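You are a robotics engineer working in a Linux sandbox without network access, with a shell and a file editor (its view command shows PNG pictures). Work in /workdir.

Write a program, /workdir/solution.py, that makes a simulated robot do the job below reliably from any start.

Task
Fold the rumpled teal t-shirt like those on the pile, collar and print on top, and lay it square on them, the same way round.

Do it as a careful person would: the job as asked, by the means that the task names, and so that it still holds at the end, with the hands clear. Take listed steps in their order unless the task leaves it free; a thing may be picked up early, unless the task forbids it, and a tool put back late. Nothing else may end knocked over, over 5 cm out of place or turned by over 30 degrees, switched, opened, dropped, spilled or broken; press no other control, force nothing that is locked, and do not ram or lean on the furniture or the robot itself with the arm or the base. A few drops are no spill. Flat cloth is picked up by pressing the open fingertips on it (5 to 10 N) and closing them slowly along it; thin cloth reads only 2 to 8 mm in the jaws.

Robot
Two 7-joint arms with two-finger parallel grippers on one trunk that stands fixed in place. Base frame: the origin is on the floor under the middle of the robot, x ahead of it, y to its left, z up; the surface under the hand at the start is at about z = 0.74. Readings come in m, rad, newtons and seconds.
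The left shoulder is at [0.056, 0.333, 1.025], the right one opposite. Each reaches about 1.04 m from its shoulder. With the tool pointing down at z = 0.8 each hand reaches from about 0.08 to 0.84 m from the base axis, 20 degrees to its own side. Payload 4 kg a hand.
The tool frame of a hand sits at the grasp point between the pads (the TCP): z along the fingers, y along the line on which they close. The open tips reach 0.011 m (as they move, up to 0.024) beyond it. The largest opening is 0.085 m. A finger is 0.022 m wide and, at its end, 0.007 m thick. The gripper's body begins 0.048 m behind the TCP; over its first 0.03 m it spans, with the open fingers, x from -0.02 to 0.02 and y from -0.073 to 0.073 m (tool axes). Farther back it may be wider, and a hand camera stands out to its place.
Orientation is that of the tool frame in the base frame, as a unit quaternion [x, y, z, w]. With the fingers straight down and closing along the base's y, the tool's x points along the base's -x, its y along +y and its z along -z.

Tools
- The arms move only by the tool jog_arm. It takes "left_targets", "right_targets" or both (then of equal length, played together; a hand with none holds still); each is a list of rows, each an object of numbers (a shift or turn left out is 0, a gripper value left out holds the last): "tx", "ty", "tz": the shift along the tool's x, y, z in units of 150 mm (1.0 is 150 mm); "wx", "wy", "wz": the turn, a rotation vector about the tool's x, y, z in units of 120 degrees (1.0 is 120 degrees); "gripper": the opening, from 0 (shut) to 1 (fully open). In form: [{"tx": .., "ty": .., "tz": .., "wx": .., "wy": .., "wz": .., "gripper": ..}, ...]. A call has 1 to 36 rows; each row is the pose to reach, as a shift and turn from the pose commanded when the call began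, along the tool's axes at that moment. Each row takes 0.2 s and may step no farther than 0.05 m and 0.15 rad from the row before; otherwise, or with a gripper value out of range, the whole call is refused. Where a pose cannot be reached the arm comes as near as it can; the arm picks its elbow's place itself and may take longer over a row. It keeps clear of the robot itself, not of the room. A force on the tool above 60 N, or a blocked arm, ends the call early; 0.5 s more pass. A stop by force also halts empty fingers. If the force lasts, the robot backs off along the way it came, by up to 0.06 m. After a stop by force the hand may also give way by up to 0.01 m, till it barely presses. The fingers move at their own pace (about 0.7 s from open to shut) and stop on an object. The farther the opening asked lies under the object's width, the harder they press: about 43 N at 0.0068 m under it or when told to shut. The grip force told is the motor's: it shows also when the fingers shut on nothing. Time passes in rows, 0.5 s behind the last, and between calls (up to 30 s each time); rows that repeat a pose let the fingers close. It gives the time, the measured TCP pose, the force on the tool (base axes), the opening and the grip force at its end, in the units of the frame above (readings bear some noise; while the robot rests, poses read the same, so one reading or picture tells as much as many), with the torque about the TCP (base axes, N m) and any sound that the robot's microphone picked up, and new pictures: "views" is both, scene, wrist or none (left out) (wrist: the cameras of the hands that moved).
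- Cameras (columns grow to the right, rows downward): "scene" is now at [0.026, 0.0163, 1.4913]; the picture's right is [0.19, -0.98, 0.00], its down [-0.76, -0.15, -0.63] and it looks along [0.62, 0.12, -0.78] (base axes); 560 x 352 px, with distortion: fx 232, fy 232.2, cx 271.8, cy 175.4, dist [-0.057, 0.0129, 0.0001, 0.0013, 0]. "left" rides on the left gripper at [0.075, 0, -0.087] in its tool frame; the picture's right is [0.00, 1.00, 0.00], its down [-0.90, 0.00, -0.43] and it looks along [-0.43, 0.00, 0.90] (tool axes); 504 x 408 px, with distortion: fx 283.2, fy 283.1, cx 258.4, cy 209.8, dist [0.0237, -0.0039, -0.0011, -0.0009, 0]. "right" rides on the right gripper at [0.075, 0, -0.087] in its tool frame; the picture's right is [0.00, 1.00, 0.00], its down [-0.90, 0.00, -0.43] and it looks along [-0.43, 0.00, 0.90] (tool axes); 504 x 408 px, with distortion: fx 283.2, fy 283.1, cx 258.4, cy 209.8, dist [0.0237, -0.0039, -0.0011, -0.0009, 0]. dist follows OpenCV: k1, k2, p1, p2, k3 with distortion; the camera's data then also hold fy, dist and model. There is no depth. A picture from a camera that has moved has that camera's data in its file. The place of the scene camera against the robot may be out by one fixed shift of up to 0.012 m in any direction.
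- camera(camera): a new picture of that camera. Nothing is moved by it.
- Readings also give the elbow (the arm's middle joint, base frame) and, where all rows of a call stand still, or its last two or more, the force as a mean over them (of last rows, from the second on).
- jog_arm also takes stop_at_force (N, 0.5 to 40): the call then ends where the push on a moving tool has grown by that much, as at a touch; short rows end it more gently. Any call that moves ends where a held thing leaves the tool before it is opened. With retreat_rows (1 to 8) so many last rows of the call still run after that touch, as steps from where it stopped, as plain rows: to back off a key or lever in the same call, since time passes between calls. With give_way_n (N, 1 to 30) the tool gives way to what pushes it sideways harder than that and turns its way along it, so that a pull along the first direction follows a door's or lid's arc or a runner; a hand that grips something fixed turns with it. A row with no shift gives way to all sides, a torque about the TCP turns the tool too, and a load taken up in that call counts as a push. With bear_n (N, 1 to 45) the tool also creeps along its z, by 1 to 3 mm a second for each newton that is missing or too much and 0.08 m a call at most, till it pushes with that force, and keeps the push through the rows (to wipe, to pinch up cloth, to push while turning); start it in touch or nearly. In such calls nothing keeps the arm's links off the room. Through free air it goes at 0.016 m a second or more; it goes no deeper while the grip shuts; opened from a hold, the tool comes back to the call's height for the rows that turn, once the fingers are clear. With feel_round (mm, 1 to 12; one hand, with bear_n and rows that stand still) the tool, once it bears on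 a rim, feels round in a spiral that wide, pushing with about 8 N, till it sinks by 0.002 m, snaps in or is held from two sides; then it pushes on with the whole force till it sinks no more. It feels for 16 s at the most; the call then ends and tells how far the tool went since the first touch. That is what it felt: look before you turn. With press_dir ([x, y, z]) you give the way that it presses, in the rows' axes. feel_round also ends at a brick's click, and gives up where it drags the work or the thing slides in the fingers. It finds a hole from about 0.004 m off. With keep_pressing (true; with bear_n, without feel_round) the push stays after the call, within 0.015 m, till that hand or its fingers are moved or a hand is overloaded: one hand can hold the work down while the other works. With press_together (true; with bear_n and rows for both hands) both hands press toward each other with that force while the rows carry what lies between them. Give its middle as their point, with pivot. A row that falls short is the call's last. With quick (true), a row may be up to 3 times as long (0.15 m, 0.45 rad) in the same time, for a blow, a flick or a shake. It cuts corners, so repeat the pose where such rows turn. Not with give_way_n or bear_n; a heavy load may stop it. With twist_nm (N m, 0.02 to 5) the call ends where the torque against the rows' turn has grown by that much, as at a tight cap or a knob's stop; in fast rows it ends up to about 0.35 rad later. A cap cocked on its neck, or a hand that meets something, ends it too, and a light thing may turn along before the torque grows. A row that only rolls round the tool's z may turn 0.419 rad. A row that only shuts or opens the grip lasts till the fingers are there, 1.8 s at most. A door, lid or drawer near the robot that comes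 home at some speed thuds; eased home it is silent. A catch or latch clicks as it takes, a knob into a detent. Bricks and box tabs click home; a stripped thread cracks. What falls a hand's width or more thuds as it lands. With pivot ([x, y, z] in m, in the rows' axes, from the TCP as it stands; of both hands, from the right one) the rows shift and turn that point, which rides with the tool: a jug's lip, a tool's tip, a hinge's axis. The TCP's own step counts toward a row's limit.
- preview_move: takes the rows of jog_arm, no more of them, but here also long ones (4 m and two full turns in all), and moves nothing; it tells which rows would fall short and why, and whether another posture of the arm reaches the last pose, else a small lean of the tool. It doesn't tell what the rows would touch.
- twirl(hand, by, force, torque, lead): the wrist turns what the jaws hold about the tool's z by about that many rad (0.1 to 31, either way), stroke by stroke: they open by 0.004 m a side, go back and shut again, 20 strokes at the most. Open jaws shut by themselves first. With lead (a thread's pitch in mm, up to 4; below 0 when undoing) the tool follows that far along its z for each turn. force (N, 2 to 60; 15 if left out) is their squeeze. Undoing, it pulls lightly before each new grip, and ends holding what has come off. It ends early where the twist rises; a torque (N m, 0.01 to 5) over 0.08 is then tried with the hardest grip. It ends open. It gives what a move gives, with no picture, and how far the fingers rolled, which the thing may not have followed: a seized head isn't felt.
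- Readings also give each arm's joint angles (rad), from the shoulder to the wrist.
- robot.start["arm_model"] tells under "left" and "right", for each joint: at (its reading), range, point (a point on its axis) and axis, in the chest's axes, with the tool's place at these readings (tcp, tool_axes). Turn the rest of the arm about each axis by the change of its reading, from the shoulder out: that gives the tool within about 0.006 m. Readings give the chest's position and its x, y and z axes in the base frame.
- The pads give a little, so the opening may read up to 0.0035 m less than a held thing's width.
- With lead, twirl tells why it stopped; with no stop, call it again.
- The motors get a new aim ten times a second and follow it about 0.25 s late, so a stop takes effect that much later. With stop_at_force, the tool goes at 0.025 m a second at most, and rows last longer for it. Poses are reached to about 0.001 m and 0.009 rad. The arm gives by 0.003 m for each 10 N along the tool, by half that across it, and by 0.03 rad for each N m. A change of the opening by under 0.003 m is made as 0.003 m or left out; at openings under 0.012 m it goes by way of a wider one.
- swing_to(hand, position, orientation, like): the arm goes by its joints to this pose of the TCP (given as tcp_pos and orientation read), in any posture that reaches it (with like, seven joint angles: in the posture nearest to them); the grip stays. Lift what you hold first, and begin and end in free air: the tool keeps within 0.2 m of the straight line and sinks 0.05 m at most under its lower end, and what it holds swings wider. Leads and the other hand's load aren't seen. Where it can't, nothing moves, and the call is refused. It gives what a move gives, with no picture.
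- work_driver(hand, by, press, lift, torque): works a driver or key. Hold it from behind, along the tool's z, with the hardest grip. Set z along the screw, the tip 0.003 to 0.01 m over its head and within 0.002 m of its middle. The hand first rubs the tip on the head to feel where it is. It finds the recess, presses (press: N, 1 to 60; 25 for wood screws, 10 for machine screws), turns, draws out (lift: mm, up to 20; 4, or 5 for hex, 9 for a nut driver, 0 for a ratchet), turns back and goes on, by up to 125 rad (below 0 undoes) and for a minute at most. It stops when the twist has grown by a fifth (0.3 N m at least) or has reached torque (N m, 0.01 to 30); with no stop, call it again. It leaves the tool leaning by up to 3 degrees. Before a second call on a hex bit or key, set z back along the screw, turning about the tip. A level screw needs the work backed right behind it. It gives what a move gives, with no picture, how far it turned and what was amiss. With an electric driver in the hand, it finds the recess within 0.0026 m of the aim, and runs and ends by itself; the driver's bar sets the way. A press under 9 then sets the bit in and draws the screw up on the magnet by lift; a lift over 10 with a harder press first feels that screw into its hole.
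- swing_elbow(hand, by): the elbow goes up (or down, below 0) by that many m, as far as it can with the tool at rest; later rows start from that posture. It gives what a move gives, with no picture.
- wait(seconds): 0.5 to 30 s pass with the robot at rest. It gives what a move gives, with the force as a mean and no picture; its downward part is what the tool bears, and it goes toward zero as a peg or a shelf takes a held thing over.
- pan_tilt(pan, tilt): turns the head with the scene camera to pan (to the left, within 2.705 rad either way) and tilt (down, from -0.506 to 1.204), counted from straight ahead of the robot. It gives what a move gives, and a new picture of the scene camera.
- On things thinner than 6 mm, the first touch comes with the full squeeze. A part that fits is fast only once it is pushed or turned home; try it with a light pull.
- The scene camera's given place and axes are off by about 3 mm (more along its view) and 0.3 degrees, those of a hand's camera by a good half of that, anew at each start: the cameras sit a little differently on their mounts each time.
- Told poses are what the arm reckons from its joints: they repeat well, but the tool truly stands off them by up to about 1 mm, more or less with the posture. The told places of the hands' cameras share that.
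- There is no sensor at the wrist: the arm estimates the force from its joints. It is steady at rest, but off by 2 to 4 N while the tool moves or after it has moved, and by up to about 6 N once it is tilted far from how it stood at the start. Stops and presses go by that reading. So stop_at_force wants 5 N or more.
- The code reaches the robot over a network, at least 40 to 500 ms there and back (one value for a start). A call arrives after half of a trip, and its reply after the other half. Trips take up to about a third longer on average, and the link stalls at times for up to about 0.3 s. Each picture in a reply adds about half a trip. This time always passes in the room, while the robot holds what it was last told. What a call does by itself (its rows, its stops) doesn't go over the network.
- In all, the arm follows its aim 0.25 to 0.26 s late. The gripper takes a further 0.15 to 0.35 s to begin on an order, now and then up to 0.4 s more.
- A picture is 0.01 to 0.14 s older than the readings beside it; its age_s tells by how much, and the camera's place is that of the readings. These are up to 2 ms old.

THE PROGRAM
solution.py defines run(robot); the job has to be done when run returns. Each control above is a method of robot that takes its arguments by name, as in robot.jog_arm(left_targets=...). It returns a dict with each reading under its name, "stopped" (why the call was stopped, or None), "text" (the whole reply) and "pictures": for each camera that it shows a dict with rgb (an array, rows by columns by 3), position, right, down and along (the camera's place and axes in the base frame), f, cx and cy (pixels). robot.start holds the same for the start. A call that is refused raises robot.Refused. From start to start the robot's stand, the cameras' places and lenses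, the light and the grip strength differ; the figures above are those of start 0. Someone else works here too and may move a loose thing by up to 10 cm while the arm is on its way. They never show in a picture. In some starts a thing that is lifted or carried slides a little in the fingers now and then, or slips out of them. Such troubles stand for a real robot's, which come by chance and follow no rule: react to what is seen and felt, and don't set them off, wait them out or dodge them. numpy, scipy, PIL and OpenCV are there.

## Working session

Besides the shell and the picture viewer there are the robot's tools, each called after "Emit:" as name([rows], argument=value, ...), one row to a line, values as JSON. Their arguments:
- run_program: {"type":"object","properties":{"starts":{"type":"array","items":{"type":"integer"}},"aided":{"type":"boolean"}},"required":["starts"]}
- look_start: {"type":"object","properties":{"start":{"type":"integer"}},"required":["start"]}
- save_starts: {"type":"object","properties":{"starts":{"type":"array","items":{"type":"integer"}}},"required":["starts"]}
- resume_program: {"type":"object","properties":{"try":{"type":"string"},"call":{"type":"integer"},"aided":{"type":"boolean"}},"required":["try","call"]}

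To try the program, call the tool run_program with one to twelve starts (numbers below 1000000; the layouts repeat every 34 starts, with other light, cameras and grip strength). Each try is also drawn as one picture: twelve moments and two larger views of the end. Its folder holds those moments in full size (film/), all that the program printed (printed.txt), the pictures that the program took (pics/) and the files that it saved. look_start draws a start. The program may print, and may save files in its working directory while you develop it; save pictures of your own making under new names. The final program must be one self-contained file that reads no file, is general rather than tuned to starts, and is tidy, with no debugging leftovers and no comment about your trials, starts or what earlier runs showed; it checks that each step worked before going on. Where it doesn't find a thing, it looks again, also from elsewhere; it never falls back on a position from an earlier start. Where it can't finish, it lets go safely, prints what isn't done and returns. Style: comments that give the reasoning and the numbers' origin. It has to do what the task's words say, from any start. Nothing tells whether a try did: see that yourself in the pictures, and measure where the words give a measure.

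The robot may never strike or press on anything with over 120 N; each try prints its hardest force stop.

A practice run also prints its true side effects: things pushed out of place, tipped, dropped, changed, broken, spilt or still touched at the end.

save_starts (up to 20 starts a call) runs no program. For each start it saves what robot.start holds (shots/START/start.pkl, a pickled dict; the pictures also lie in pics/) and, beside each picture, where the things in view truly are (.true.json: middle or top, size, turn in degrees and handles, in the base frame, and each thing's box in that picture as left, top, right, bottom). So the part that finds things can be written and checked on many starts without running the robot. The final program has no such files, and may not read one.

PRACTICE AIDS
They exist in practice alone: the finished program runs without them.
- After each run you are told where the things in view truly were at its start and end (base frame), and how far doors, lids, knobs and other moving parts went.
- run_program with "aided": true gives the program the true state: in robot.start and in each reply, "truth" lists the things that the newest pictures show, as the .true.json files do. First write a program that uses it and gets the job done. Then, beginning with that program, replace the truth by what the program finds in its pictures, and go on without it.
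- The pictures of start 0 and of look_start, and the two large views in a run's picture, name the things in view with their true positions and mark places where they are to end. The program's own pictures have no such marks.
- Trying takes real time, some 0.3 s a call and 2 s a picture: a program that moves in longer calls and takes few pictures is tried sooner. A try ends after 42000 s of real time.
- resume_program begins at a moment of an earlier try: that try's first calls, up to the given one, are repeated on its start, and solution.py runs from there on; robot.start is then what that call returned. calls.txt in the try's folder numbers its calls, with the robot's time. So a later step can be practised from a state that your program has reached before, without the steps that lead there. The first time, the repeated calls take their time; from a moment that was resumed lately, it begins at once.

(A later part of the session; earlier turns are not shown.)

```bash
cd /workdir; ls; ls dev; wc -l dev/*.py solution.py
```

```text
dev
pics
runs
shots
solution.py
start0
cal.py
cam.py
cloth.py
core.py
dbg.py
e1.py
e2.py
e3.py
elb.py
heaps.pkl
j.py
j2.py
jit.py
kin.py
lib0.py
m0.png
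m1.png
m2.png
mkheap.py
mock.py
ms.py
offc.py
old
p1.py
p2.py
p3.py
p4.py
p5.py
p6.py
run.py
sh.py
t.png
t1.png
var.py
work.py
x1.py
x2.py
x3.py
    23 dev/cal.py
    37 dev/cam.py
   213 dev/cloth.py
   410 dev/core.py
    39 dev/dbg.py
    15 dev/e1.py
    32 dev/e2.py
    60 dev/e3.py
    15 dev/elb.py
     8 dev/j.py
     4 dev/j2.py
   159 dev/jit.py
    25 dev/kin.py
    85 dev/lib0.py
    19 dev/mkheap.py
   229 dev/mock.py
    14 dev/ms.py
    14 dev/offc.py
    12 dev/p1.py
    18 dev/p2.py
    16 dev/p3.py
    13 dev/p4.py
    12 dev/p5.py
    20 dev/p6.py
    27 dev/run.py
    21 dev/sh.py
     1 dev/var.py
   429 dev/work.py
    15 dev/x1.py
    54 dev/x2.py
    16 dev/x3.py
   907 solution.py
  2962 total
```

```bash
cd /workdir/dev; cat core.py
```

```text
import math

import cv2
import numpy as np
from scipy import ndimage, stats
from scipy.spatial.transform import Rotation

HANDS = ("left", "right")
SIDE = {"left": 1, "right": -1}
OTHER = {"left": "right", "right": "left"}
SHOULDER = {h: np.array([0.056, 0.333 * SIDE[h], 1.025]) for h in HANDS}
UPPER_ARM, FOREARM, HAND = 0.421, 0.314, 0.3095   # between the joints of the arm model
SHUT_TIP = 0.0247                                 # shut fingertips beyond the TCP
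FULL_OPEN = 0.085
PINCH_OPEN = 0.045


class Upset(Exception):
    """A step did not go as planned; the work is taken up again from a new look."""


class Missed(Upset):
    """A pinch came to nothing, with no harm done: it can be tried again."""


def unit(v):
    v = np.asarray(v, float)
    return v / max(np.linalg.norm(v), 1e-9)


def heading(v):
    return math.atan2(v[1], v[0])


def along(angle):
    return np.array([math.cos(angle), math.sin(angle)])


def wrap(angle, period=2 * math.pi):
    return (angle + period / 2) % period - period / 2


def turn(rotvec):
    return Rotation.from_rotvec(rotvec).as_matrix()


# ---------------------------------------------------------------- moving

def tip_length(opening):
    """How far the tips stand beyond the TCP: they swing on links 0.057 m long."""
    return 0.011 + 0.0571 * (math.sqrt(1 - ((opening / 2 - 0.0051) / 0.0571) ** 2) - 0.7556)


def comfortable(arm, fingers, radial):
    """Whether an arm from shoulder to wrist, elbow up, is short of its stretch, its fold and its
    wrist's stop (which lies at 2.04 rad)."""
    span = np.linalg.norm(arm)
    if not 0.28 < span < 0.71:
        return False
    dip = math.acos((span ** 2 + FOREARM ** 2 - UPPER_ARM ** 2) / (2 * span * FOREARM))
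    rise = math.atan2(arm[2], arm[:2] @ radial) - dip
    return np.append(radial * math.cos(rise), math.sin(rise)) @ fingers > math.cos(1.85)


def tool_pose(hand, spot):
    """The TCP pose for a spot: (fingertips x, y, z, heading of the hand camera, opening,
    lean toward x, lean toward y). The hand leans further where the arm needs it."""
    tips, length = spot[:3], tip_length(spot[4])
    axes = turn([spot[6], -spot[5], 0]) @ turn([0, 0, spot[3]]) @ np.diag([1., -1., -1.])
    out = tips - SHOULDER[hand]
    radial = unit(out[:2])
    hinge = np.array([radial[1], -radial[0], 0])
    most = math.atan2(out[:2] @ radial, -out[2]) - math.atan2(axes[:2, 2] @ radial, -axes[2, 2])
    if np.linalg.norm(out - axes[:, 2] * (HAND + length)) <= 0.28:
        most = -0.6

    def fits(angle):
        fingers = turn(hinge * angle) @ axes[:, 2]
        return comfortable(out - fingers * (HAND + length), fingers, radial)

    if not fits(0):
        low, high = 0., most
        for angle in np.linspace(0, most, 16)[1:]:
            if fits(angle):
                high = angle
                break
            low = angle
        for _ in range(5):
            middle = (low + high) / 2
            low, high = (low, middle) if fits(middle) else (middle, high)
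        axes = turn(hinge * high) @ axes
    return tips - axes[:, 2] * length, axes


def spot_to_see(hand, point, height, yaw, grip, lean=(0, 0)):
    """The spot, so high above a point, from which the hand's camera shows the point well clear of
    the fingers: 0.17 rad inward of the tool's axis, where the fingers begin at 0.54 rad."""
    spot = to(point[:2], point[2] + height, yaw, grip, lean)
    for _ in range(8):
        tcp, axes = tool_pose(hand, spot)
        camera, ray = tcp + axes @ [0.075, 0, -0.087], axes @ [-math.sin(0.17), 0, math.cos(0.17)]
        spot[:2] += 0.4 * (point - camera - ray * (point[2] - camera[2]) / min(ray[2], -0.5))[:2]
    return spot


def to(xy=None, z=None, yaw=None, grip=None, lean=None):
    """A waypoint; what is left out stays as it was."""
    xy = (None, None) if xy is None else xy
    lean = (None, None) if lean is None else lean
    return np.array([xy[0], xy[1], z, yaw, grip, lean[0], lean[1]], float)


class Arms:
    """Turns waypoints of the fingertips into the rows of jog_arm."""

    def __init__(self, robot):
        self.robot = robot
        self.read, self.pictures = dict(robot.start), {}
        self.aim = {h: self.measured(h) for h in HANDS}
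        self.spot = {}

    def measured(self, hand):
        return (np.array(self.read[hand + "_tcp_pos"], float),
                Rotation.from_quat(self.read[hand + "_orientation"]).as_matrix())

    def tips(self, hand):
        tcp, axes = self.measured(hand)
        return tcp + axes[:, 2] * tip_length(self.opening(hand))

    def opening(self, hand):
        return min(FULL_OPEN, max(0., self.read[hand + "_opening"]))

    def take(self, reply):
        self.read.update(reply)
        self.pictures.update(reply.get("pictures") or {})
        trace(self, reply)
        return reply

    def swing(self, hand, spot):
        """Go by the joints into the elbow-up posture whose wrist has room to roll both ways."""
        tcp, axes = tool_pose(hand, spot)
        self.take(self.robot.swing_to(hand=hand, position=tcp.tolist(),
                                      orientation=Rotation.from_matrix(axes).as_quat().tolist(),
                                      like=[0, 0.3, 0, 1.6, 0, 1.25, 0]))
        self.aim[hand], self.spot[hand] = (tcp, axes), spot

    def route(self, ways, pace):
        """The spots of the rows, for hands that pass their waypoints together."""
        rows, here = [], {h: self.spot[h] for h in ways}
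        for leg in zip(*ways.values()):
            goal = {h: np.where(np.isnan(w), here[h], w) for h, w in zip(ways, leg)}
            far = max(max(np.linalg.norm((goal[h] - here[h])[:3]), 0.4 * np.abs(goal[h] - here[h])[3:].max())
                      for h in ways)
            shares = np.linspace(0, 1, 2 + int(far / 0.02))
            spots = lambda share: {h: here[h] + (goal[h] - here[h]) * share for h in ways}
            poses = [{h: tool_pose(h, s) for h, s in spots(share).items()} for share in shares]
            cost = np.cumsum([0] + [max(max(gap(a[h], b[h], pace) for h in ways), 1e-6)
                                    for a, b in zip(poses, poses[1:])])
            count = math.ceil(cost[-1])
            rows += [spots(np.interp(cost[-1] * k / count, cost, shares)) for k in range(1, count + 1)]
            here = goal
        return rows

    def move(self, ways, pace=0.046, views=None, **how):
        """Play waypoints, {hand: [to(...), ...]}. Returns the last reply."""
        rows, last = [], dict(self.aim)
        for spots in self.route(ways, pace):
            poses = {h: tool_pose(h, s) for h, s in spots.items()}
            parts = math.ceil(max(gap(last[h], poses[h], 0.049, 0.148) for h in ways) + 1e-9)
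            rows += [{h: (blend(last[h], poses[h], k / parts), spots[h]) for h in ways}
                     for k in range(1, parts + 1)]
            last = poses
        return self.play(rows, views, **how)

    def squeeze(self, hands):
        """Press with 8 N, within what picks up cloth, and shut the fingers by 0.005 m a row meanwhile.
        The hands sway by a millimetre, as a row that only shuts would halt between the steps."""
        steps = round(max(self.spot[h][4] for h in hands) / V.get("step", 0.0055))
        rows = []
        for k, share in enumerate([1, 1, *np.linspace(1, 0, steps + 1), 0]):
            spots = {h: self.spot[h] * [1, 1, 1, 1, share, 1, 1] for h in hands}
            for spot in spots.values():
                spot[:2] += along(spot[3]) * 0.001 * (k % 2)
            rows.append({h: (tool_pose(h, s), s) for h, s in spots.items()})
        return self.play(rows, "both", bear_n=V.get("bear", 8))

    def play(self, rows, views, **how):
        ways = rows[0]
        for first in range(0, len(rows), 36):
            part = rows[first:first + 36]
            call = {h + "_targets": [as_row(self.aim[h], row[h][0], row[h][1][4]) for row in part] for h in ways}
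            if views and first + 36 >= len(rows):
                call["views"] = views
            reply = self.take(self.robot.jog_arm(**call, **how))
            for h in ways:
                self.aim[h], self.spot[h] = part[-1][h][0], part[-1][h][1].copy()
                if reply["stopped"] or "bear_n" in how or gap(self.aim[h], self.measured(h), 0.015, 0.08) > 1:
                    self.aim[h] = self.measured(h)
                    self.spot[h][:3] = self.tips(h)
            if reply["stopped"]:
                if "stop_at_force" in how and "as much as" in reply["stopped"]:
                    break
                raise Upset(reply["stopped"])
        return reply


def gap(a, b, step, angle=0.138):
    """How many rows lie between two poses."""
    return max(np.linalg.norm(b[0] - a[0]) / step, Rotation.from_matrix(a[1].T @ b[1]).magnitude() / angle)


def blend(a, b, share):
    return a[0] + (b[0] - a[0]) * share, a[1] @ turn(Rotation.from_matrix(a[1].T @ b[1]).as_rotvec() * share)


def as_row(origin, pose, opening):
    shift = origin[1].T @ (pose[0] - origin[0]) / 0.15
    twist = Rotation.from_matrix(origin[1].T @ pose[1]).as_rotvec() / math.radians(120)
    values = [*shift, *twist, np.clip(opening / FULL_OPEN, 0, 1)]
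    return dict(zip(("tx", "ty", "tz", "wx", "wy", "wz", "gripper"), map(float, values)))


# ---------------------------------------------------------------- seeing

CELL = 0.0025                                     # of the plan view; a scene pixel covers about 0.003 m
PLAN = np.stack(np.meshgrid(np.arange(0.05, 1.15, CELL), np.arange(-0.6, 0.85, CELL), indexing="ij"), -1)


def pixels(picture, points):
    """Where points of the base frame fall in a picture; far outside if out of its view."""
    ray = (points - np.asarray(picture["position"])) @ np.array(
        [picture["right"], picture["down"], picture["along"]]).T
    depth = np.maximum(ray[..., 2], 1e-3)
    x, y = ray[..., 0] / depth, ray[..., 1] / depth
    k1, k2, p1, p2, k3 = picture["dist"]
    r2 = np.minimum(x * x + y * y, 3)
    radial = 1 + r2 * (k1 + r2 * (k2 + r2 * k3))
    u = picture["f"] * (x * radial + 2 * p1 * x * y + p2 * (r2 + 2 * x * x)) + picture["cx"]
    v = picture["fy"] * (y * radial + p1 * (r2 + 2 * y * y) + 2 * p2 * x * y) + picture["cy"]
    return np.clip(np.stack([u, v], -1), -3000, 3000).astype(np.float32)


def disc(radius):
    return cv2.getStructuringElement(cv2.MORPH_ELLIPSE, (2 * round(radius) + 1,) * 2)


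def morph(mask, kind, metres):
    return cv2.morphologyEx(mask.astype(np.uint8), kind, disc(metres / CELL)) > 0


def teal_pixels(rgb):
    """Against the pale table and walls the cloth has about half as much red as green, and under
    0.6 of their brightness; shadows and the black fingers keep the table's hue."""
    rgb = cv2.GaussianBlur(rgb.astype(np.float32), (0, 0), 0.7)
    bright = rgb.sum(2)
    rgb = rgb / np.median(rgb[bright > 0.7 * np.percentile(bright, 97)], 0)
    soft = cv2.GaussianBlur(rgb, (0, 0), 1.0)
    core = soft[..., 0] + 0.015 < 0.4 * (soft[..., 1] + soft[..., 2])
    core = cv2.morphologyEx(core.astype(np.uint8), cv2.MORPH_OPEN, disc(1))
    return (cv2.dilate(core, disc(2)) > 0) & (rgb[..., 0] < 0.52)


def level(z):
    return np.dstack([PLAN, np.full(PLAN.shape[:2], z)])


def lay_out(picture, image, points):
    """What an image of a picture's size shows at a grid of points."""
    return cv2.remap(image.astype(np.float32), pixels(picture, points), None, cv2.INTER_LINEAR)


class View:
    """Pictures laid out on a grid of points: cloth, print and what can be seen. Each picture comes
    with a mask of the pixels to leave out, and each point is taken from the nearest camera."""

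    def __init__(self, points, *shots):
        self.shots, self.points = shots, points
        teal, nearest = None, np.full(points.shape[:2], np.inf)
        for picture, hidden in shots:
            shown = lay_out(picture, teal_pixels(picture["rgb"]), points) > 0.5
            distance = np.linalg.norm(points - picture["position"], axis=-1)
            better = (lay_out(picture, ~hidden, points) > 0.5) & (distance < nearest)
            nearest[better] = distance[better]
            teal = shown if teal is None else np.where(better, shown, teal)
        self.seen = np.isfinite(nearest)
        # The print's strokes are under 0.015 m wide, so closing the cloth over them finds them.
        self.cloth = ndimage.binary_fill_holes(morph(teal, cv2.MORPH_CLOSE, 0.0075))
        self.print = morph(self.cloth, cv2.MORPH_ERODE, 0.005) & ~teal & self.seen


class Box:
    """A rectangle on the table: its middle, the way its length runs, its length and its width."""

    def __init__(self, middle, angle, length=0., width=0.):
        self.middle, self.angle, self.length, self.width = np.array(middle), angle, length, width
        self.axes = np.array([along(angle), along(angle + math.pi / 2)])

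    def point(self, lengthwise, leftward):
        return self.middle + np.array([lengthwise, leftward]) @ self.axes

    def local(self, points):
        return (points - self.middle) @ self.axes.T

    def corners(self):
        return np.array([self.point(a * self.length / 2, b * self.width / 2)
                         for a, b in ((1, 1), (1, -1), (-1, -1), (-1, 1))])

    def mask(self, margin=0.):
        return (np.abs(self.local(PLAN)) < np.array([self.length, self.width]) / 2 + margin).all(-1)


def box_round(mask, angle):
    """The tightest rectangle round a mask whose length runs about along the angle."""
    points = PLAN[mask].astype(np.float32)
    box = Box((0, 0), angle + wrap(math.radians(cv2.minAreaRect(points)[2]) - angle, math.pi / 2))
    low, high = box.local(points).min(0), box.local(points).max(0)
    return Box(box.point(*(low + high) / 2), box.angle, *(high - low + CELL / 2))


def largest(mask):
    labels, count = ndimage.label(mask)
    if not count:
        return mask
    return labels == 1 + np.argmax(np.bincount(labels.ravel())[1:])


def area(mask):
    return mask.sum() * CELL ** 2


def within(point, radius):
    return np.linalg.norm(PLAN - point, axis=-1) < radius


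def solid_points(mask):
    points = PLAN[morph(mask, cv2.MORPH_OPEN, CELL)]
    if len(points) < 20:
        raise Missed("there is no cloth where a corner should be")
    return points


def tip_of(mask, direction):
    """The outermost point of a mask along a direction, and the way its corner points."""
    points = solid_points(mask)
    reach = points @ unit(direction)
    outer = points[reach > reach.max() - 0.004]
    tip = outer[np.argmin(np.linalg.norm(outer - outer.mean(0), axis=1))]
    return tip, unit(tip - points[np.linalg.norm(points - tip, axis=1) < 0.05].mean(0))


def farthest(mask, middle):
    """The point of a mask that is farthest from a middle, and the way to it."""
    points = solid_points(mask)
    tip = points[np.argmax(np.linalg.norm(points - middle, axis=1))]
    return tip, unit(tip - middle)


def print_middle(view, mask):
    """The middle of the lettering, or None where there is none."""
    marks = view.print & mask
    marks &= largest(morph(marks, cv2.MORPH_DILATE, 0.025))
    return PLAN[marks].mean(0) if area(marks) > 0.0001 else None


def reach_of(mask, frame, stations, side):
    """How far a mask reaches to the left (1) or right (-1) of a frame at stations along it."""
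    local = frame.local(PLAN[mask])
    return np.array([(side * local[np.abs(local[:, 0] - s) < 0.004, 1]).max(initial=0) for s in stations])


def edge_of(mask, frame, first, last, side):
    """The straight line through that stretch of the outline, as its distance from the frame's
    middle and its heading, and how far the outline commonly strays from it."""
    stations = np.linspace(first, last, 21)
    reach = reach_of(mask, frame, stations, side)
    slope, offset = stats.theilslopes(reach, stations, method="joint")[:2]
    stray = np.percentile(np.abs(reach - offset - slope * stations), 80)
    return offset, frame.angle + side * math.atan(slope), stray


def table_edge(view, picture, start, axis, sign, stretch):
    """The first long straight step in brightness met on the way out from a point on the table."""
    grey = np.log(5 + lay_out(picture, picture["rgb"].mean(2), view.points))
    step = np.abs(np.roll(grey, 2, axis) - np.roll(grey, -2, axis))
    bare = morph(view.seen & ~morph(view.cloth, cv2.MORPH_DILATE, 0.01), cv2.MORPH_ERODE, 0.01)
    bare &= np.abs(PLAN[..., 1 - axis] - start[1 - axis]) < stretch
    profile = np.ma.median(np.ma.array(step, mask=~bare), axis=1 - axis).filled(0) * (bare.sum(1 - axis) > 30)
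    places = PLAN[:, 0, 0] if axis == 0 else PLAN[0, :, 1]
    profile[(places - start[axis]) * sign < 0.1] = 0
    # The floor is a third darker than the table or more; shadows make steps of a few per cent.
    steps = np.flatnonzero(profile > 0.15)
    if not len(steps):
        raise Upset("the table's edge is not to be seen")
    first = steps[0] if sign > 0 else steps[-1]
    return places[np.argmax(profile * (np.abs(places - places[first]) < 0.015))]


def height_of(first, second, points, lowest):
    """The height of a patterned level surface over the points: that at which two pictures, taken
    from different places, show the same there."""
    def likeness(z):
        grid = np.dstack([points[None], np.full((1, len(points)), z)])
        a, b = (lay_out(p, cv2.GaussianBlur(p["rgb"][..., 0], (0, 0), 1.5), grid)[0] for p in (first, second))
        return np.corrcoef(a, b)[0, 1]

    heights = lowest + np.arange(0, 0.15, 0.002)
    scores = np.nan_to_num([likeness(z) for z in heights])
    if scores.max() < 0.7:
        raise Upset("the print on the pile is not to be seen")
    return heights[np.argmax(scores)]
```

```bash
cd /workdir/dev; cat work.py
```

```text
# ---------------------------------------------------------------- the job

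INSET = 0.02                                      # of a pinch from the cloth's edge: a finger's width
HANG = 0.71                                       # height at which a shirt, two piles long, hangs free


class Job:
    def __init__(self, robot):
        self.robot, self.arms = robot, Arms(robot)
        self.table = 0.74
        self.pile = None
        self.halved = None

    # ---- looking

    def shot(self, camera):
        """A camera's latest picture, and the pixels in which the robot may hide things."""
        picture = self.arms.pictures[camera]
        hidden = np.zeros(picture["rgb"].shape[:2], np.uint8)
        if camera != "scene":
            tcp, axes = self.arms.measured(camera)
            hidden[int(pixels(picture, tcp + axes @ [0.013, 0, SHUT_TIP + 0.003])[1]):] = 1
            return picture, hidden > 0
        for hand in HANDS:
            tcp, axes = self.arms.measured(hand)
            chain = [SHOULDER[hand], np.array(self.arms.read[hand + "_elbow"]), tcp - axes[:, 2] * HAND,
                     tcp - axes[:, 2] * 0.1, tcp + axes @ [0.07, 0, -0.11], tcp - axes[:, 2] * 0.03]
            for point in np.vstack([np.linspace(a, b, 12) for a, b in zip(chain, chain[1:])]):
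                depth = (point - picture["position"]) @ picture["along"]
                if depth > 0.1:
                    cv2.circle(hidden, tuple(map(int, pixels(picture, point))), int(picture["f"] * 0.07 / depth), 1, -1)
        return picture, hidden > 0

    def view(self, *cameras, above=0.005):
        """The table as the cameras' latest pictures show it, with the pile left out."""
        shots = [self.shot(camera) for camera in cameras]
        view = View(level(self.table + above), *shots)
        covered = np.zeros(PLAN.shape[:2], np.uint8)
        for picture, _ in shots:
            eye, foot = np.array(picture["position"]), self.pile.corners()
            top = eye[:2] + (foot - eye[:2]) * (eye[2] - self.table - above) / max(eye[2] - self.pile_top, 0.05)
            cells = ((np.vstack([foot, top]) - PLAN[0, 0]) / CELL)[:, ::-1].astype(np.int32)
            cv2.fillConvexPoly(covered, cv2.convexHull(cells), 1)
        # The scene camera's place may be out by 0.012 m, which slanting rays make twice as much.
        covered = morph(covered, cv2.MORPH_DILATE, 0.025 if "scene" in cameras else 0.015)
        view.cloth &= ~covered
        view.seen &= ~covered
        return view

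    def shirt(self, view):
        mask = largest(morph(view.cloth, cv2.MORPH_OPEN, 0.005))
        if area(mask) < 0.004:
            raise Upset("the shirt is not to be seen on the table")
        return view.cloth & morph(mask, cv2.MORPH_DILATE, 0.01)

    def check_unmoved(self, before, points):
        """The arms can hide cloth but not add any: new cloth near the points means that it was moved."""
        fresh = self.view("scene").cloth & before.seen & ~morph(before.cloth, cv2.MORPH_DILATE, 0.015)
        fresh &= np.any([within(point, 0.3) for point in points], axis=0)
        LOG.write(f"      fresh {area(fresh):.4f}\n")
        if area(fresh) > V.get("fresh", 0.002):
            raise Missed("the shirt has been moved")

    def park(self, hand):
        return to((0.42, 0.42 * SIDE[hand]), self.table + 0.3, 0, PINCH_OPEN, (0, 0))

    def survey(self):
        """Find the table's free part, its height, and the pile."""
        arms = self.arms
        for hand in HANDS:
            arms.swing(hand, to((0.48, 0.3 * SIDE[hand]), self.table + 0.28, 0, FULL_OPEN, (0, 0)))
        arms.take(self.robot.pan_tilt(pan=0.15, tilt=0.95))
        arms.move({"left": [to((0.7, 0.2), 1.2, grip=PINCH_OPEN)], "right": [self.park("right")]}, views="scene")
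        view = View(level(self.table), self.shot("scene"))
        labels, count = ndimage.label(view.cloth)
        blobs = sorted((labels == k for k in range(1, count + 1)), key=area)[-2:]
        # The pile is the one that fills its rectangle, as far as the arms let it be seen.
        heap, pile = sorted(blobs, key=lambda m: area(m & view.seen) / area(box_round(m, 0).mask(CELL) & view.seen))
        middle, picture = PLAN[heap].mean(0), arms.pictures["scene"]
        self.near = table_edge(view, picture, middle, 0, -1, 0.25)
        self.right = table_edge(view, picture, (self.near + 0.12, middle[1]), 1, -1, 0.1)
        self.table = self.touch("right", (self.near + 0.15, self.right + 0.08), self.table + 0.02)
        self.measure_pile(box_round(pile, 0))
        self.mid = (self.right + self.pile.middle[1] - self.pile.width / 2) / 2
        print("table", np.round([self.table, self.near, self.right], 3), "pile", np.round([self.pile_top, *self.pile.middle, self.pile.angle, self.pile.length, self.pile.width, self.print_to_fold], 3))

    def touch(self, hand, xy, above):
        """The height of what lies under xy, felt with the fingertips."""
        self.arms.move({hand: [to(xy, above + 0.1), to(z=above)]})
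        if not self.arms.move({hand: [to(z=above - 0.07)]}, pace=0.005, stop_at_force=5)["stopped"]:
            raise Upset("felt no table where it should be")
        height = self.arms.tips(hand)[2]
        self.arms.move({hand: [to(z=height + 0.1)]})
        return height

    def look_at_pile(self, rough, leftward=0.):
        spot = spot_to_see("left", np.append(rough.point(-0.03, leftward), self.table), 0.46, 0, 0, (0.12, 0))
        self.arms.move({"left": [spot], "right": [self.park("right")]}, views="both")
        return self.shot("left")

    def measure_pile(self, rough):
        """Look at the pile from two places for its height, and from above for its outline and print."""
        aside, above = (self.look_at_pile(rough, leftward) for leftward in (-0.2, -0.02))
        self.pile_top = height_of(aside[0], above[0], PLAN[rough.mask(-0.07)], self.table)
        # The top shirt's rounded edges are widest some 0.005 m under its top.
        view = View(level(self.pile_top - 0.005), above)
        self.pile = box_round(largest(morph(view.cloth & rough.mask(0.04), cv2.MORPH_OPEN, 0.005)), 0)
        lettering = print_middle(view, self.pile.mask(-0.02))
        note("pile", view, [lettering], [np.vstack([self.pile.corners()] * 2)])
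        self.print_to_fold = self.pile.length / 2 + self.pile.local(lettering)[0]

    # ---- handling

    def close_on(self, points, before):
        """Press the open tips on the cloth at {hand: xy} and close them along it."""
        arms = self.arms
        for hand in points:
            arms.aim[hand] = arms.measured(hand)
        arms.move({h: [to(xy, self.table + 0.045), to(z=self.table + 0.007)] for h, xy in points.items()})
        arms.squeeze(list(points))
        print("  grip", [round(arms.opening(h) * 1000, 1) for h in points], [round(arms.read[h + "_wrist_force"][2]) for h in points])
        for hand in points:
            if not self.holds(hand):
                raise Missed(f"the {hand} fingers closed on nothing")
        self.check_unmoved(before, points.values())

    def holds(self, hand):
        return self.arms.spot[hand][4] < 0.001 < self.arms.opening(hand)

    def take_corner(self, hand, choose, radii=(0.06,), above=0.005):
        """Pinch the corner that choose(view) gives as (tip, the way it points), with a closer look
        for each radius that it is sought in. The other hand stays as it is."""
        for tries_left in (2, 1, 0):
            try:
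                before = self.view("scene")
                tip, out = choose(self.view("scene", above=above))
                for radius in radii:
                    yaw = self.corner_yaw(hand, tip, out)
                    spot = spot_to_see(hand, np.append(tip, self.table), 0.08 + 1.5 * radius, yaw, PINCH_OPEN)
                    self.arms.move({hand: [spot]}, views="both")
                    self.check_unmoved(before, [tip])
                    view = self.view(hand)
                    was = tip
                    tip, way = tip_of(view.cloth & view.seen & within(tip, radius), out)
                    note("corner", view, [was, tip])
                return self.close_on({hand: tip - unit(way + out) * INSET}, before)
            except Missed as missed:
                print("  MISSED", missed)
                if not tries_left:
                    raise
                self.let_go([hand])

    def corner_yaw(self, hand, tip, out):
        """The fingers close across the corner; but where the hand has to lean, across the arm, so
        that both tips still come down on the table."""
        arm = tip - SHOULDER[hand][:2]
        if np.linalg.norm(arm) > 0.7:
            return heading(arm)
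        return wrap(heading(out) - 0.2 * SIDE[hand], math.pi) + 0.2 * SIDE[hand]

    def let_go(self, hands, park=True):
        """Open, wait for the fingers, back off along them, and look from the parking places."""
        ways = {}
        for hand in hands:
            here, back = self.arms.spot[hand][:3], -self.arms.aim[hand][1][:, 2]
            steps = [here + back * distance for distance in (0.002, 0.004, 0.006, 0.008, 0.07)]
            ways[hand] = [to(p[:2], p[2], grip=0.03) for p in steps] + [to(z=steps[-1][2] + 0.07)] + [self.park(hand)] * park
        self.arms.move(ways, views="scene")

    def pair(self, middle, angle, span, z, yaw=None):
        """Waypoints for both hands, `span` apart on a line that heads for the left one."""
        return {h: to(middle + along(angle) * SIDE[h] * span / 2, z, yaw) for h in HANDS}

    def carry(self, *pairs, **how):
        return self.arms.move({h: [pair[h] for pair in pairs] for h in HANDS}, **how)

    def span(self):
        return np.linalg.norm(self.arms.tips("left") - self.arms.tips("right"))

    def stretch(self, middle, angle, z, least, most):
        """Lift by both hands, draw them apart till the cloth is taut, and ease off again."""
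        self.carry(self.pair(middle, angle, least, z, 0))
        self.carry(self.pair(middle, angle, most, z), pace=0.005, stop_at_force=5)
        span = self.span() - 0.022
        self.carry(self.pair(middle, angle, span, z), views="scene")
        print("  span", round(span, 3))
        return span

    # ---- spreading

    def chest(self, view):
        """The tip of the lobe that bears the print, as the collar lies just beyond the lettering."""
        mask = self.shirt(view)
        middle, lettering = PLAN[mask].mean(0), print_middle(view, mask)
        tip = farthest(mask if lettering is None else mask & within(lettering, 0.09), middle)
        note("chest", view, [tip[0], middle] + [lettering] * (lettering is not None))
        return tip

    def trail(self, hand):
        """Let the shirt hang from one hand, then draw it out so that its lowest corner lies alone."""
        side, free = SIDE[hand], OTHER[hand]
        self.arms.move({hand: [to(z=self.arms.spot[hand][2] + 0.15), to((0.55, self.mid - 0.19 * side), self.table + HANG, 0, lean=(0, 0)),
                               to((0.55, self.mid + 0.29 * side), self.table + 0.29)],
                        free: [self.park(free)] * 3}, views="scene")

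    def corner_toward(self, direction):
        def choose(view):
            corner = tip_of(self.shirt(view), direction)
            note("toward", view, [corner[0]])
            return corner
        return choose

    def take_hem(self):
        """From any state to one corner of the hem in each hand."""
        upper = "left" if self.chest(self.view("scene", above=0.025))[0][1] > 0.02 else "right"
        lower = OTHER[upper]
        self.take_corner(upper, self.chest, (0.09, 0.03), above=0.025)
        mark(self, "chest")
        # Hung by its chest, a shirt's lowest point is a corner of the hem.
        self.trail(upper)
        self.take_corner(lower, self.corner_toward((0, SIDE[lower])))
        mark(self, "hem")
        # Hung by chest and corner, its lowest point is the hem's other corner: lay it down so.
        skew = -0.26 * SIDE[lower]
        end = np.array([self.near + 0.08, self.mid - 0.04 * SIDE[lower]])
        other_corner = self.corner_toward(along(skew + 0.45 * SIDE[lower]))
        for tries_left in (2, 1, 0):
            span = self.stretch(end + along(skew) * 0.48, skew + math.pi / 2, self.table + 0.48, 0.44, 0.72)
            self.carry(self.pair(end, skew + math.pi / 2, span, self.table + 0.06), views="scene")
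            apart = np.linalg.norm(other_corner(self.view("scene"))[0] - self.arms.tips(lower)[:2])
            print("  apart", round(apart, 3))
            # The hem is some 1.6 times as wide as the folded shirts.
            if 1.3 < apart / self.pile.width < 1.85 or not tries_left:
                break
            self.let_go([lower])
            self.take_corner(lower, other_corner)
        self.let_go([upper])
        self.take_corner(upper, other_corner)
        mark(self, "both")

    def print_faces_robot(self, x):
        wall = np.dstack([np.full(PLAN.shape[:2], x), PLAN[..., 1], PLAN[..., 0] + 0.4])
        view = View(wall, self.shot("scene"))
        sheet = largest(view.cloth & (np.abs(wall[..., 1] - self.mid) < 0.33) & (wall[..., 2] > self.table + 0.08))
        note(f"hang {area(view.print & sheet):.4f}", view)
        return area(view.print & sheet) > 0.0008

    def spread(self):
        """Hang the shirt by its hem and lay it down, print up, along the table's depth."""
        self.take_hem()
        span = self.stretch(np.array([0.62, self.mid]), math.pi / 2, self.table + HANG, 0.33, 0.52)
        first, last = self.near + 0.68, max(self.near - 0.01, 0.25)
        if self.print_faces_robot(0.62):
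            first, last = max(self.near - 0.02, 0.23), self.near + 0.68
        # Going down no faster than along, the hands keep the cloth that is laid from bunching.
        low = max(0.025, HANG - 0.02 - abs(last - first))
        self.carry(self.pair(np.array([first, self.mid]), math.pi / 2, span, self.table + HANG), views="scene")
        self.carry(self.pair(np.array([last, self.mid]), math.pi / 2, span, self.table + low), views="scene")
        self.let_go(HANDS)
        mark(self, "spread")

    # ---- folding

    def flat_shirt(self, view, angle=None):
        """A Box on the shirt's middle line, level with the print and heading for the collar, as wide
        as the shirt; None unless the body lies spread, print up, with its sides straight."""
        mask = self.shirt(view)
        lettering = print_middle(view, mask)
        if lettering is None:
            return None
        frame = Box(lettering, heading(lettering - PLAN[mask].mean(0)) if angle is None else angle)
        for _ in range(3):
            # The sleeves end 0.1 m under the print.
            (left, one, stray), (right, two, other) = (edge_of(mask, frame, -0.33, -0.13, side) for side in (1, -1))
            frame = Box(frame.point(0, (left - right) / 2), (one + two) / 2, 0, left + right)
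        below = reach_of(mask, Box(frame.middle, frame.angle + math.pi / 2), (-0.18, 0, 0.18), 1).min()
        print("  flat?", np.round([frame.width, one - two, stray, other, frame.local(lettering)[1], below, math.degrees(frame.angle)], 3).tolist())
        note("flat", view, [lettering], [[frame.point(0.2, s * frame.width / 2), frame.point(-0.5, s * frame.width / 2)] for s in (1, -1)])
        spread = 1.42 < frame.width / self.pile.width < 1.85 and abs(one - two) < 0.2 and max(stray, other) < 0.012
        # A hem that is turned back could come into the pinch unless 0.21 m show beyond the fold.
        whole = abs(frame.local(lettering)[1]) < 0.03 and below > self.print_to_fold + 0.21
        return frame if spread and whole else None

    def half_shirt(self, view, angle):
        """A Box in the middle of the cross fold, heading for the collar; None unless that fold is
        straight and as far under the print as it should be."""
        mask = self.shirt(view)
        lettering = print_middle(view, mask)
        if lettering is None:
            return None
        for _ in range(2):
            below, across, stray = edge_of(mask, Box(lettering, angle + math.pi / 2), -0.17, 0.17, 1)
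            angle = across - math.pi / 2
        frame = Box(lettering - along(angle) * below, angle)
        print("  half?", np.round([below, stray, math.degrees(angle), *reach_of(mask, Box(frame.middle, across), (-0.14, -0.07, 0.07, 0.14), -1), *[reach_of(mask, frame, [0.04], s)[0] for s in (1, -1)]], 3).tolist())
        note("half", view, [lettering], [[frame.point(0, 0.25), frame.point(0, -0.25)]])
        return frame if abs(below - self.print_to_fold) < 0.03 and stray < 0.012 else None

    def overlook(self, middle, angle, yaw, grip):
        """Both hand cameras' view of the shirt from 0.5 m up, which is true to about 0.003 m."""
        points = {h: np.append(middle + along(angle) * SIDE[h] * 0.15, self.table) for h in HANDS}
        self.arms.move({h: [spot_to_see(h, points[h], 0.4, yaw, grip)] for h in HANDS}, views="both")
        return self.view(*HANDS)

    def pick_up(self, points):
        """Pinch two points with a fold's ridge running from one to the other. Returns their distance."""
        before = self.view("scene")
        self.arms.move({h: [to(xy, self.table + 0.12, lean=(0, 0))] for h, xy in points.items()}, views="both")
        self.check_unmoved(before, points.values())
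        self.close_on(points, before)
        return np.linalg.norm(points["left"] - points["right"])

    def halve(self, rough):
        """Lift the shirt by the two ends of the cross fold and lay it down again, so that the lower
        half trails under the upper one. It ends with its collar to the left."""
        turned = 1 if math.cos(rough.angle) > 0 else -1
        depth = self.print_to_fold + V.get("deeper", 0.)
        view = self.overlook(rough.point(-depth + 0.05, 0), rough.angle + turned * math.pi / 2, wrap(rough.angle - math.pi / 2), PINCH_OPEN)
        flat = self.flat_shirt(view, rough.angle)
        if flat is None:
            raise Missed("the shirt does not lie as it seemed to")
        middle, yaw = flat.point(-depth, 0), wrap(flat.angle - math.pi / 2)
        for hand in HANDS:
            self.arms.spot[hand][3] = yaw
        span = self.pick_up({h: flat.point(-depth, turned * SIDE[h] * (flat.width / 2 - INSET)) for h in HANDS}) + V.get("pull", 0.012)
        # The hand nearer to the robot has to stay out of the other arm's way.
        goal = Box((max(self.near + 0.24, 0.5), self.mid - 0.19 + 0.06 * turned), math.pi / 2 - 0.17 * turned)
        start, high = goal.point(self.pile.length + 0.07, 0), self.table + self.pile.length + 0.04

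        def hands(place, yaw, z, lean):
            pair = self.pair(place, yaw + (1 + turned) * math.pi / 2, span, z, yaw)
            pair["right"][5:] = -along(yaw - math.pi / 2) * lean
            return pair

        last = goal.angle - math.pi / 2
        self.carry(hands(middle, yaw, self.table + 0.03, 0), hands(middle, yaw, high - 0.03, 0),
                   *[hands(middle + (start - middle) * s, yaw + (last - yaw) * s, high, 0.45 * s) for s in np.linspace(0, 1, 7)[1:]], views="both")
        self.carry(hands(goal.middle, last, self.table + 0.02, 0.3), pace=0.035, views="both")
        self.let_go(HANDS)
        self.halved = goal.angle
        mark(self, "halved")

    def lay_on_pile(self, rough):
        """Hang the halved shirt by its right side fold. Laid leftward onto the pile, its lower end
        becomes the left flap; on the way back the body covers it and the right flap trails under."""
        arms, pile = self.arms, self.pile
        view = self.overlook(rough.point(pile.length / 2, -0.03), rough.angle, rough.angle, V.get("open", 0.06))
        half = self.half_shirt(view, rough.angle)
        if half is None:
            raise Missed("the shirt does not lie as it seemed to")
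        line = -pile.width / 2 + V.get("narrow", 0.004)
        top = reach_of(self.shirt(view), Box(half.middle, half.angle + math.pi / 2), [line], -1)[0]
        ends = {"left": min(top, pile.length - 0.025) - V.get("inset", 0.035), "right": V.get("inset2", 0.022)}
        for hand in HANDS:
            arms.spot[hand][3] = half.angle
        note("ends", view, [half.point(e, line) for e in ends.values()])
        span = self.pick_up({h: half.point(e, line) for h, e in ends.items()}) + V.get("pull2", 0.008)
        self.halved = None
        self.fly(half.point(sum(ends.values()) / 2, line), half.angle, span, sum(ends.values()) / 2)

    def fly(self, middle, angle, span, above_fold):
        arms, pile = self.arms, self.pile
        lengthwise = above_fold - pile.length / 2 + V.get("forward", 0.)

        def hands(place, angle, z, left=(0, 0), right=0., twist=0.):
            pair = self.pair(place, angle, span, z, angle)
            pair["left"][5:] = left
            pair["right"][3] += twist
            pair["right"][5:] = along(angle + twist + math.pi / 2) * right
            return pair

        def over(leftward, height, *leans):
            return hands(pile.point(lengthwise, leftward), pile.angle, self.pile_top + height, *leans)

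        high, aloft = V.get("high", 0.52), np.array([0.56, self.mid + 0.03])
        line = 1.5 * pile.width + V.get("line", -0.015)
        turn_at = pile.width / 2 - V.get("short", 0.015)
        self.carry(hands(middle, angle, self.table + 0.03), hands(aloft, angle, self.pile_top + high), views="both")
        print("  held", [round(arms.opening(h) * 1000, 1) for h in HANDS])
        wall = np.dstack([np.full(PLAN.shape[:2], aloft[0]), PLAN[..., 1], PLAN[..., 0] + 0.4]); note("side", View(wall, self.shot("scene")))
        self.carry(*[hands(aloft, angle + (pile.angle - angle) * s, self.pile_top + high, (0.6 * s, 0), 0.9 * s) for s in np.linspace(0, 1, 7)[1:]],
                   over(line - high, high, (0.6, 0), 1.45, -0.25), pace=V.get("pace", 0.04), views="both")
        err = lambda p: [round(float(np.linalg.norm(arms.tips(h) - p[h][:3])), 3) for h in HANDS]
        print("  high", err(over(line - high, high)))
        arms.take(self.robot.wait(seconds=1))
        self.carry(over(turn_at, line - turn_at, (0.25, 0.45), 1.45, -0.25), over(turn_at, line - pile.width / 2, (0.25, 0.45), 1.45, -0.25), pace=V.get("pace2", 0.028), views="both")
        print("  turn", err(over(turn_at, line - pile.width / 2)))
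        lean = V.get("lean", 0.5)
        self.carry(over(-pile.width / 2 + V.get("end", 0.01), V.get("drop", 0.022), (0, lean), lean), pace=V.get("pace2", 0.028), views="both")
        print("  end", err(over(-pile.width / 2 + V.get("end", 0.01), V.get("drop", 0.022))))
        self.let_go(HANDS, park=False)
        arms.move({"left": [to(z=self.table + 0.35, lean=(0, 0))], "right": [to((0.4, self.mid - 0.05), self.table + 0.25)]})
        mark(self, "stacked")

    def judge(self):
        view = View(level(self.pile_top + 0.01), self.look_at_pile(self.pile))
        mask = largest(view.cloth & view.seen & self.pile.mask(0.2))
        local, lettering = self.pile.local(PLAN[mask]), print_middle(view, mask)
        note("end", view, [], [np.vstack([self.pile.corners()] * 2)])
        half = np.array([self.pile.length, self.pile.width]) / 2
        print("over far,left", (local.max(0) - half).round(3), "near,right", (-local.min(0) - half).round(3), "print", None if lettering is None else self.pile.local(lettering).round(3))
        return True

    def put_down(self):
        """Lay whatever is held on the table, drawn out, and let go of it."""
        held = sorted((h for h in HANDS if self.holds(h)), key=self.arms.opening)
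        if held and self.arms.spot[held[-1]][2] > self.table + 0.1:
            hand, self.halved = held[-1], None
            self.let_go([OTHER[hand]])
            self.trail(hand)
            self.arms.move({hand: [to((self.near + 0.15, self.mid + 0.2 * SIDE[hand]), self.table + 0.05)]})
        self.let_go(HANDS)

    def next_step(self):
        """Look how the shirt lies and take it one step further. Returns whether it is on the pile."""
        self.arms.move({h: [self.park(h)] for h in HANDS}, views="scene")
        view = self.view("scene")
        half = None if self.halved is None else self.half_shirt(view, self.halved)
        flat = None if half else self.flat_shirt(view)
        if half:
            self.lay_on_pile(half)
            return self.judge()
        if flat:
            self.halve(flat)
        else:
            self.halved = None
            self.spread()
        return False
```

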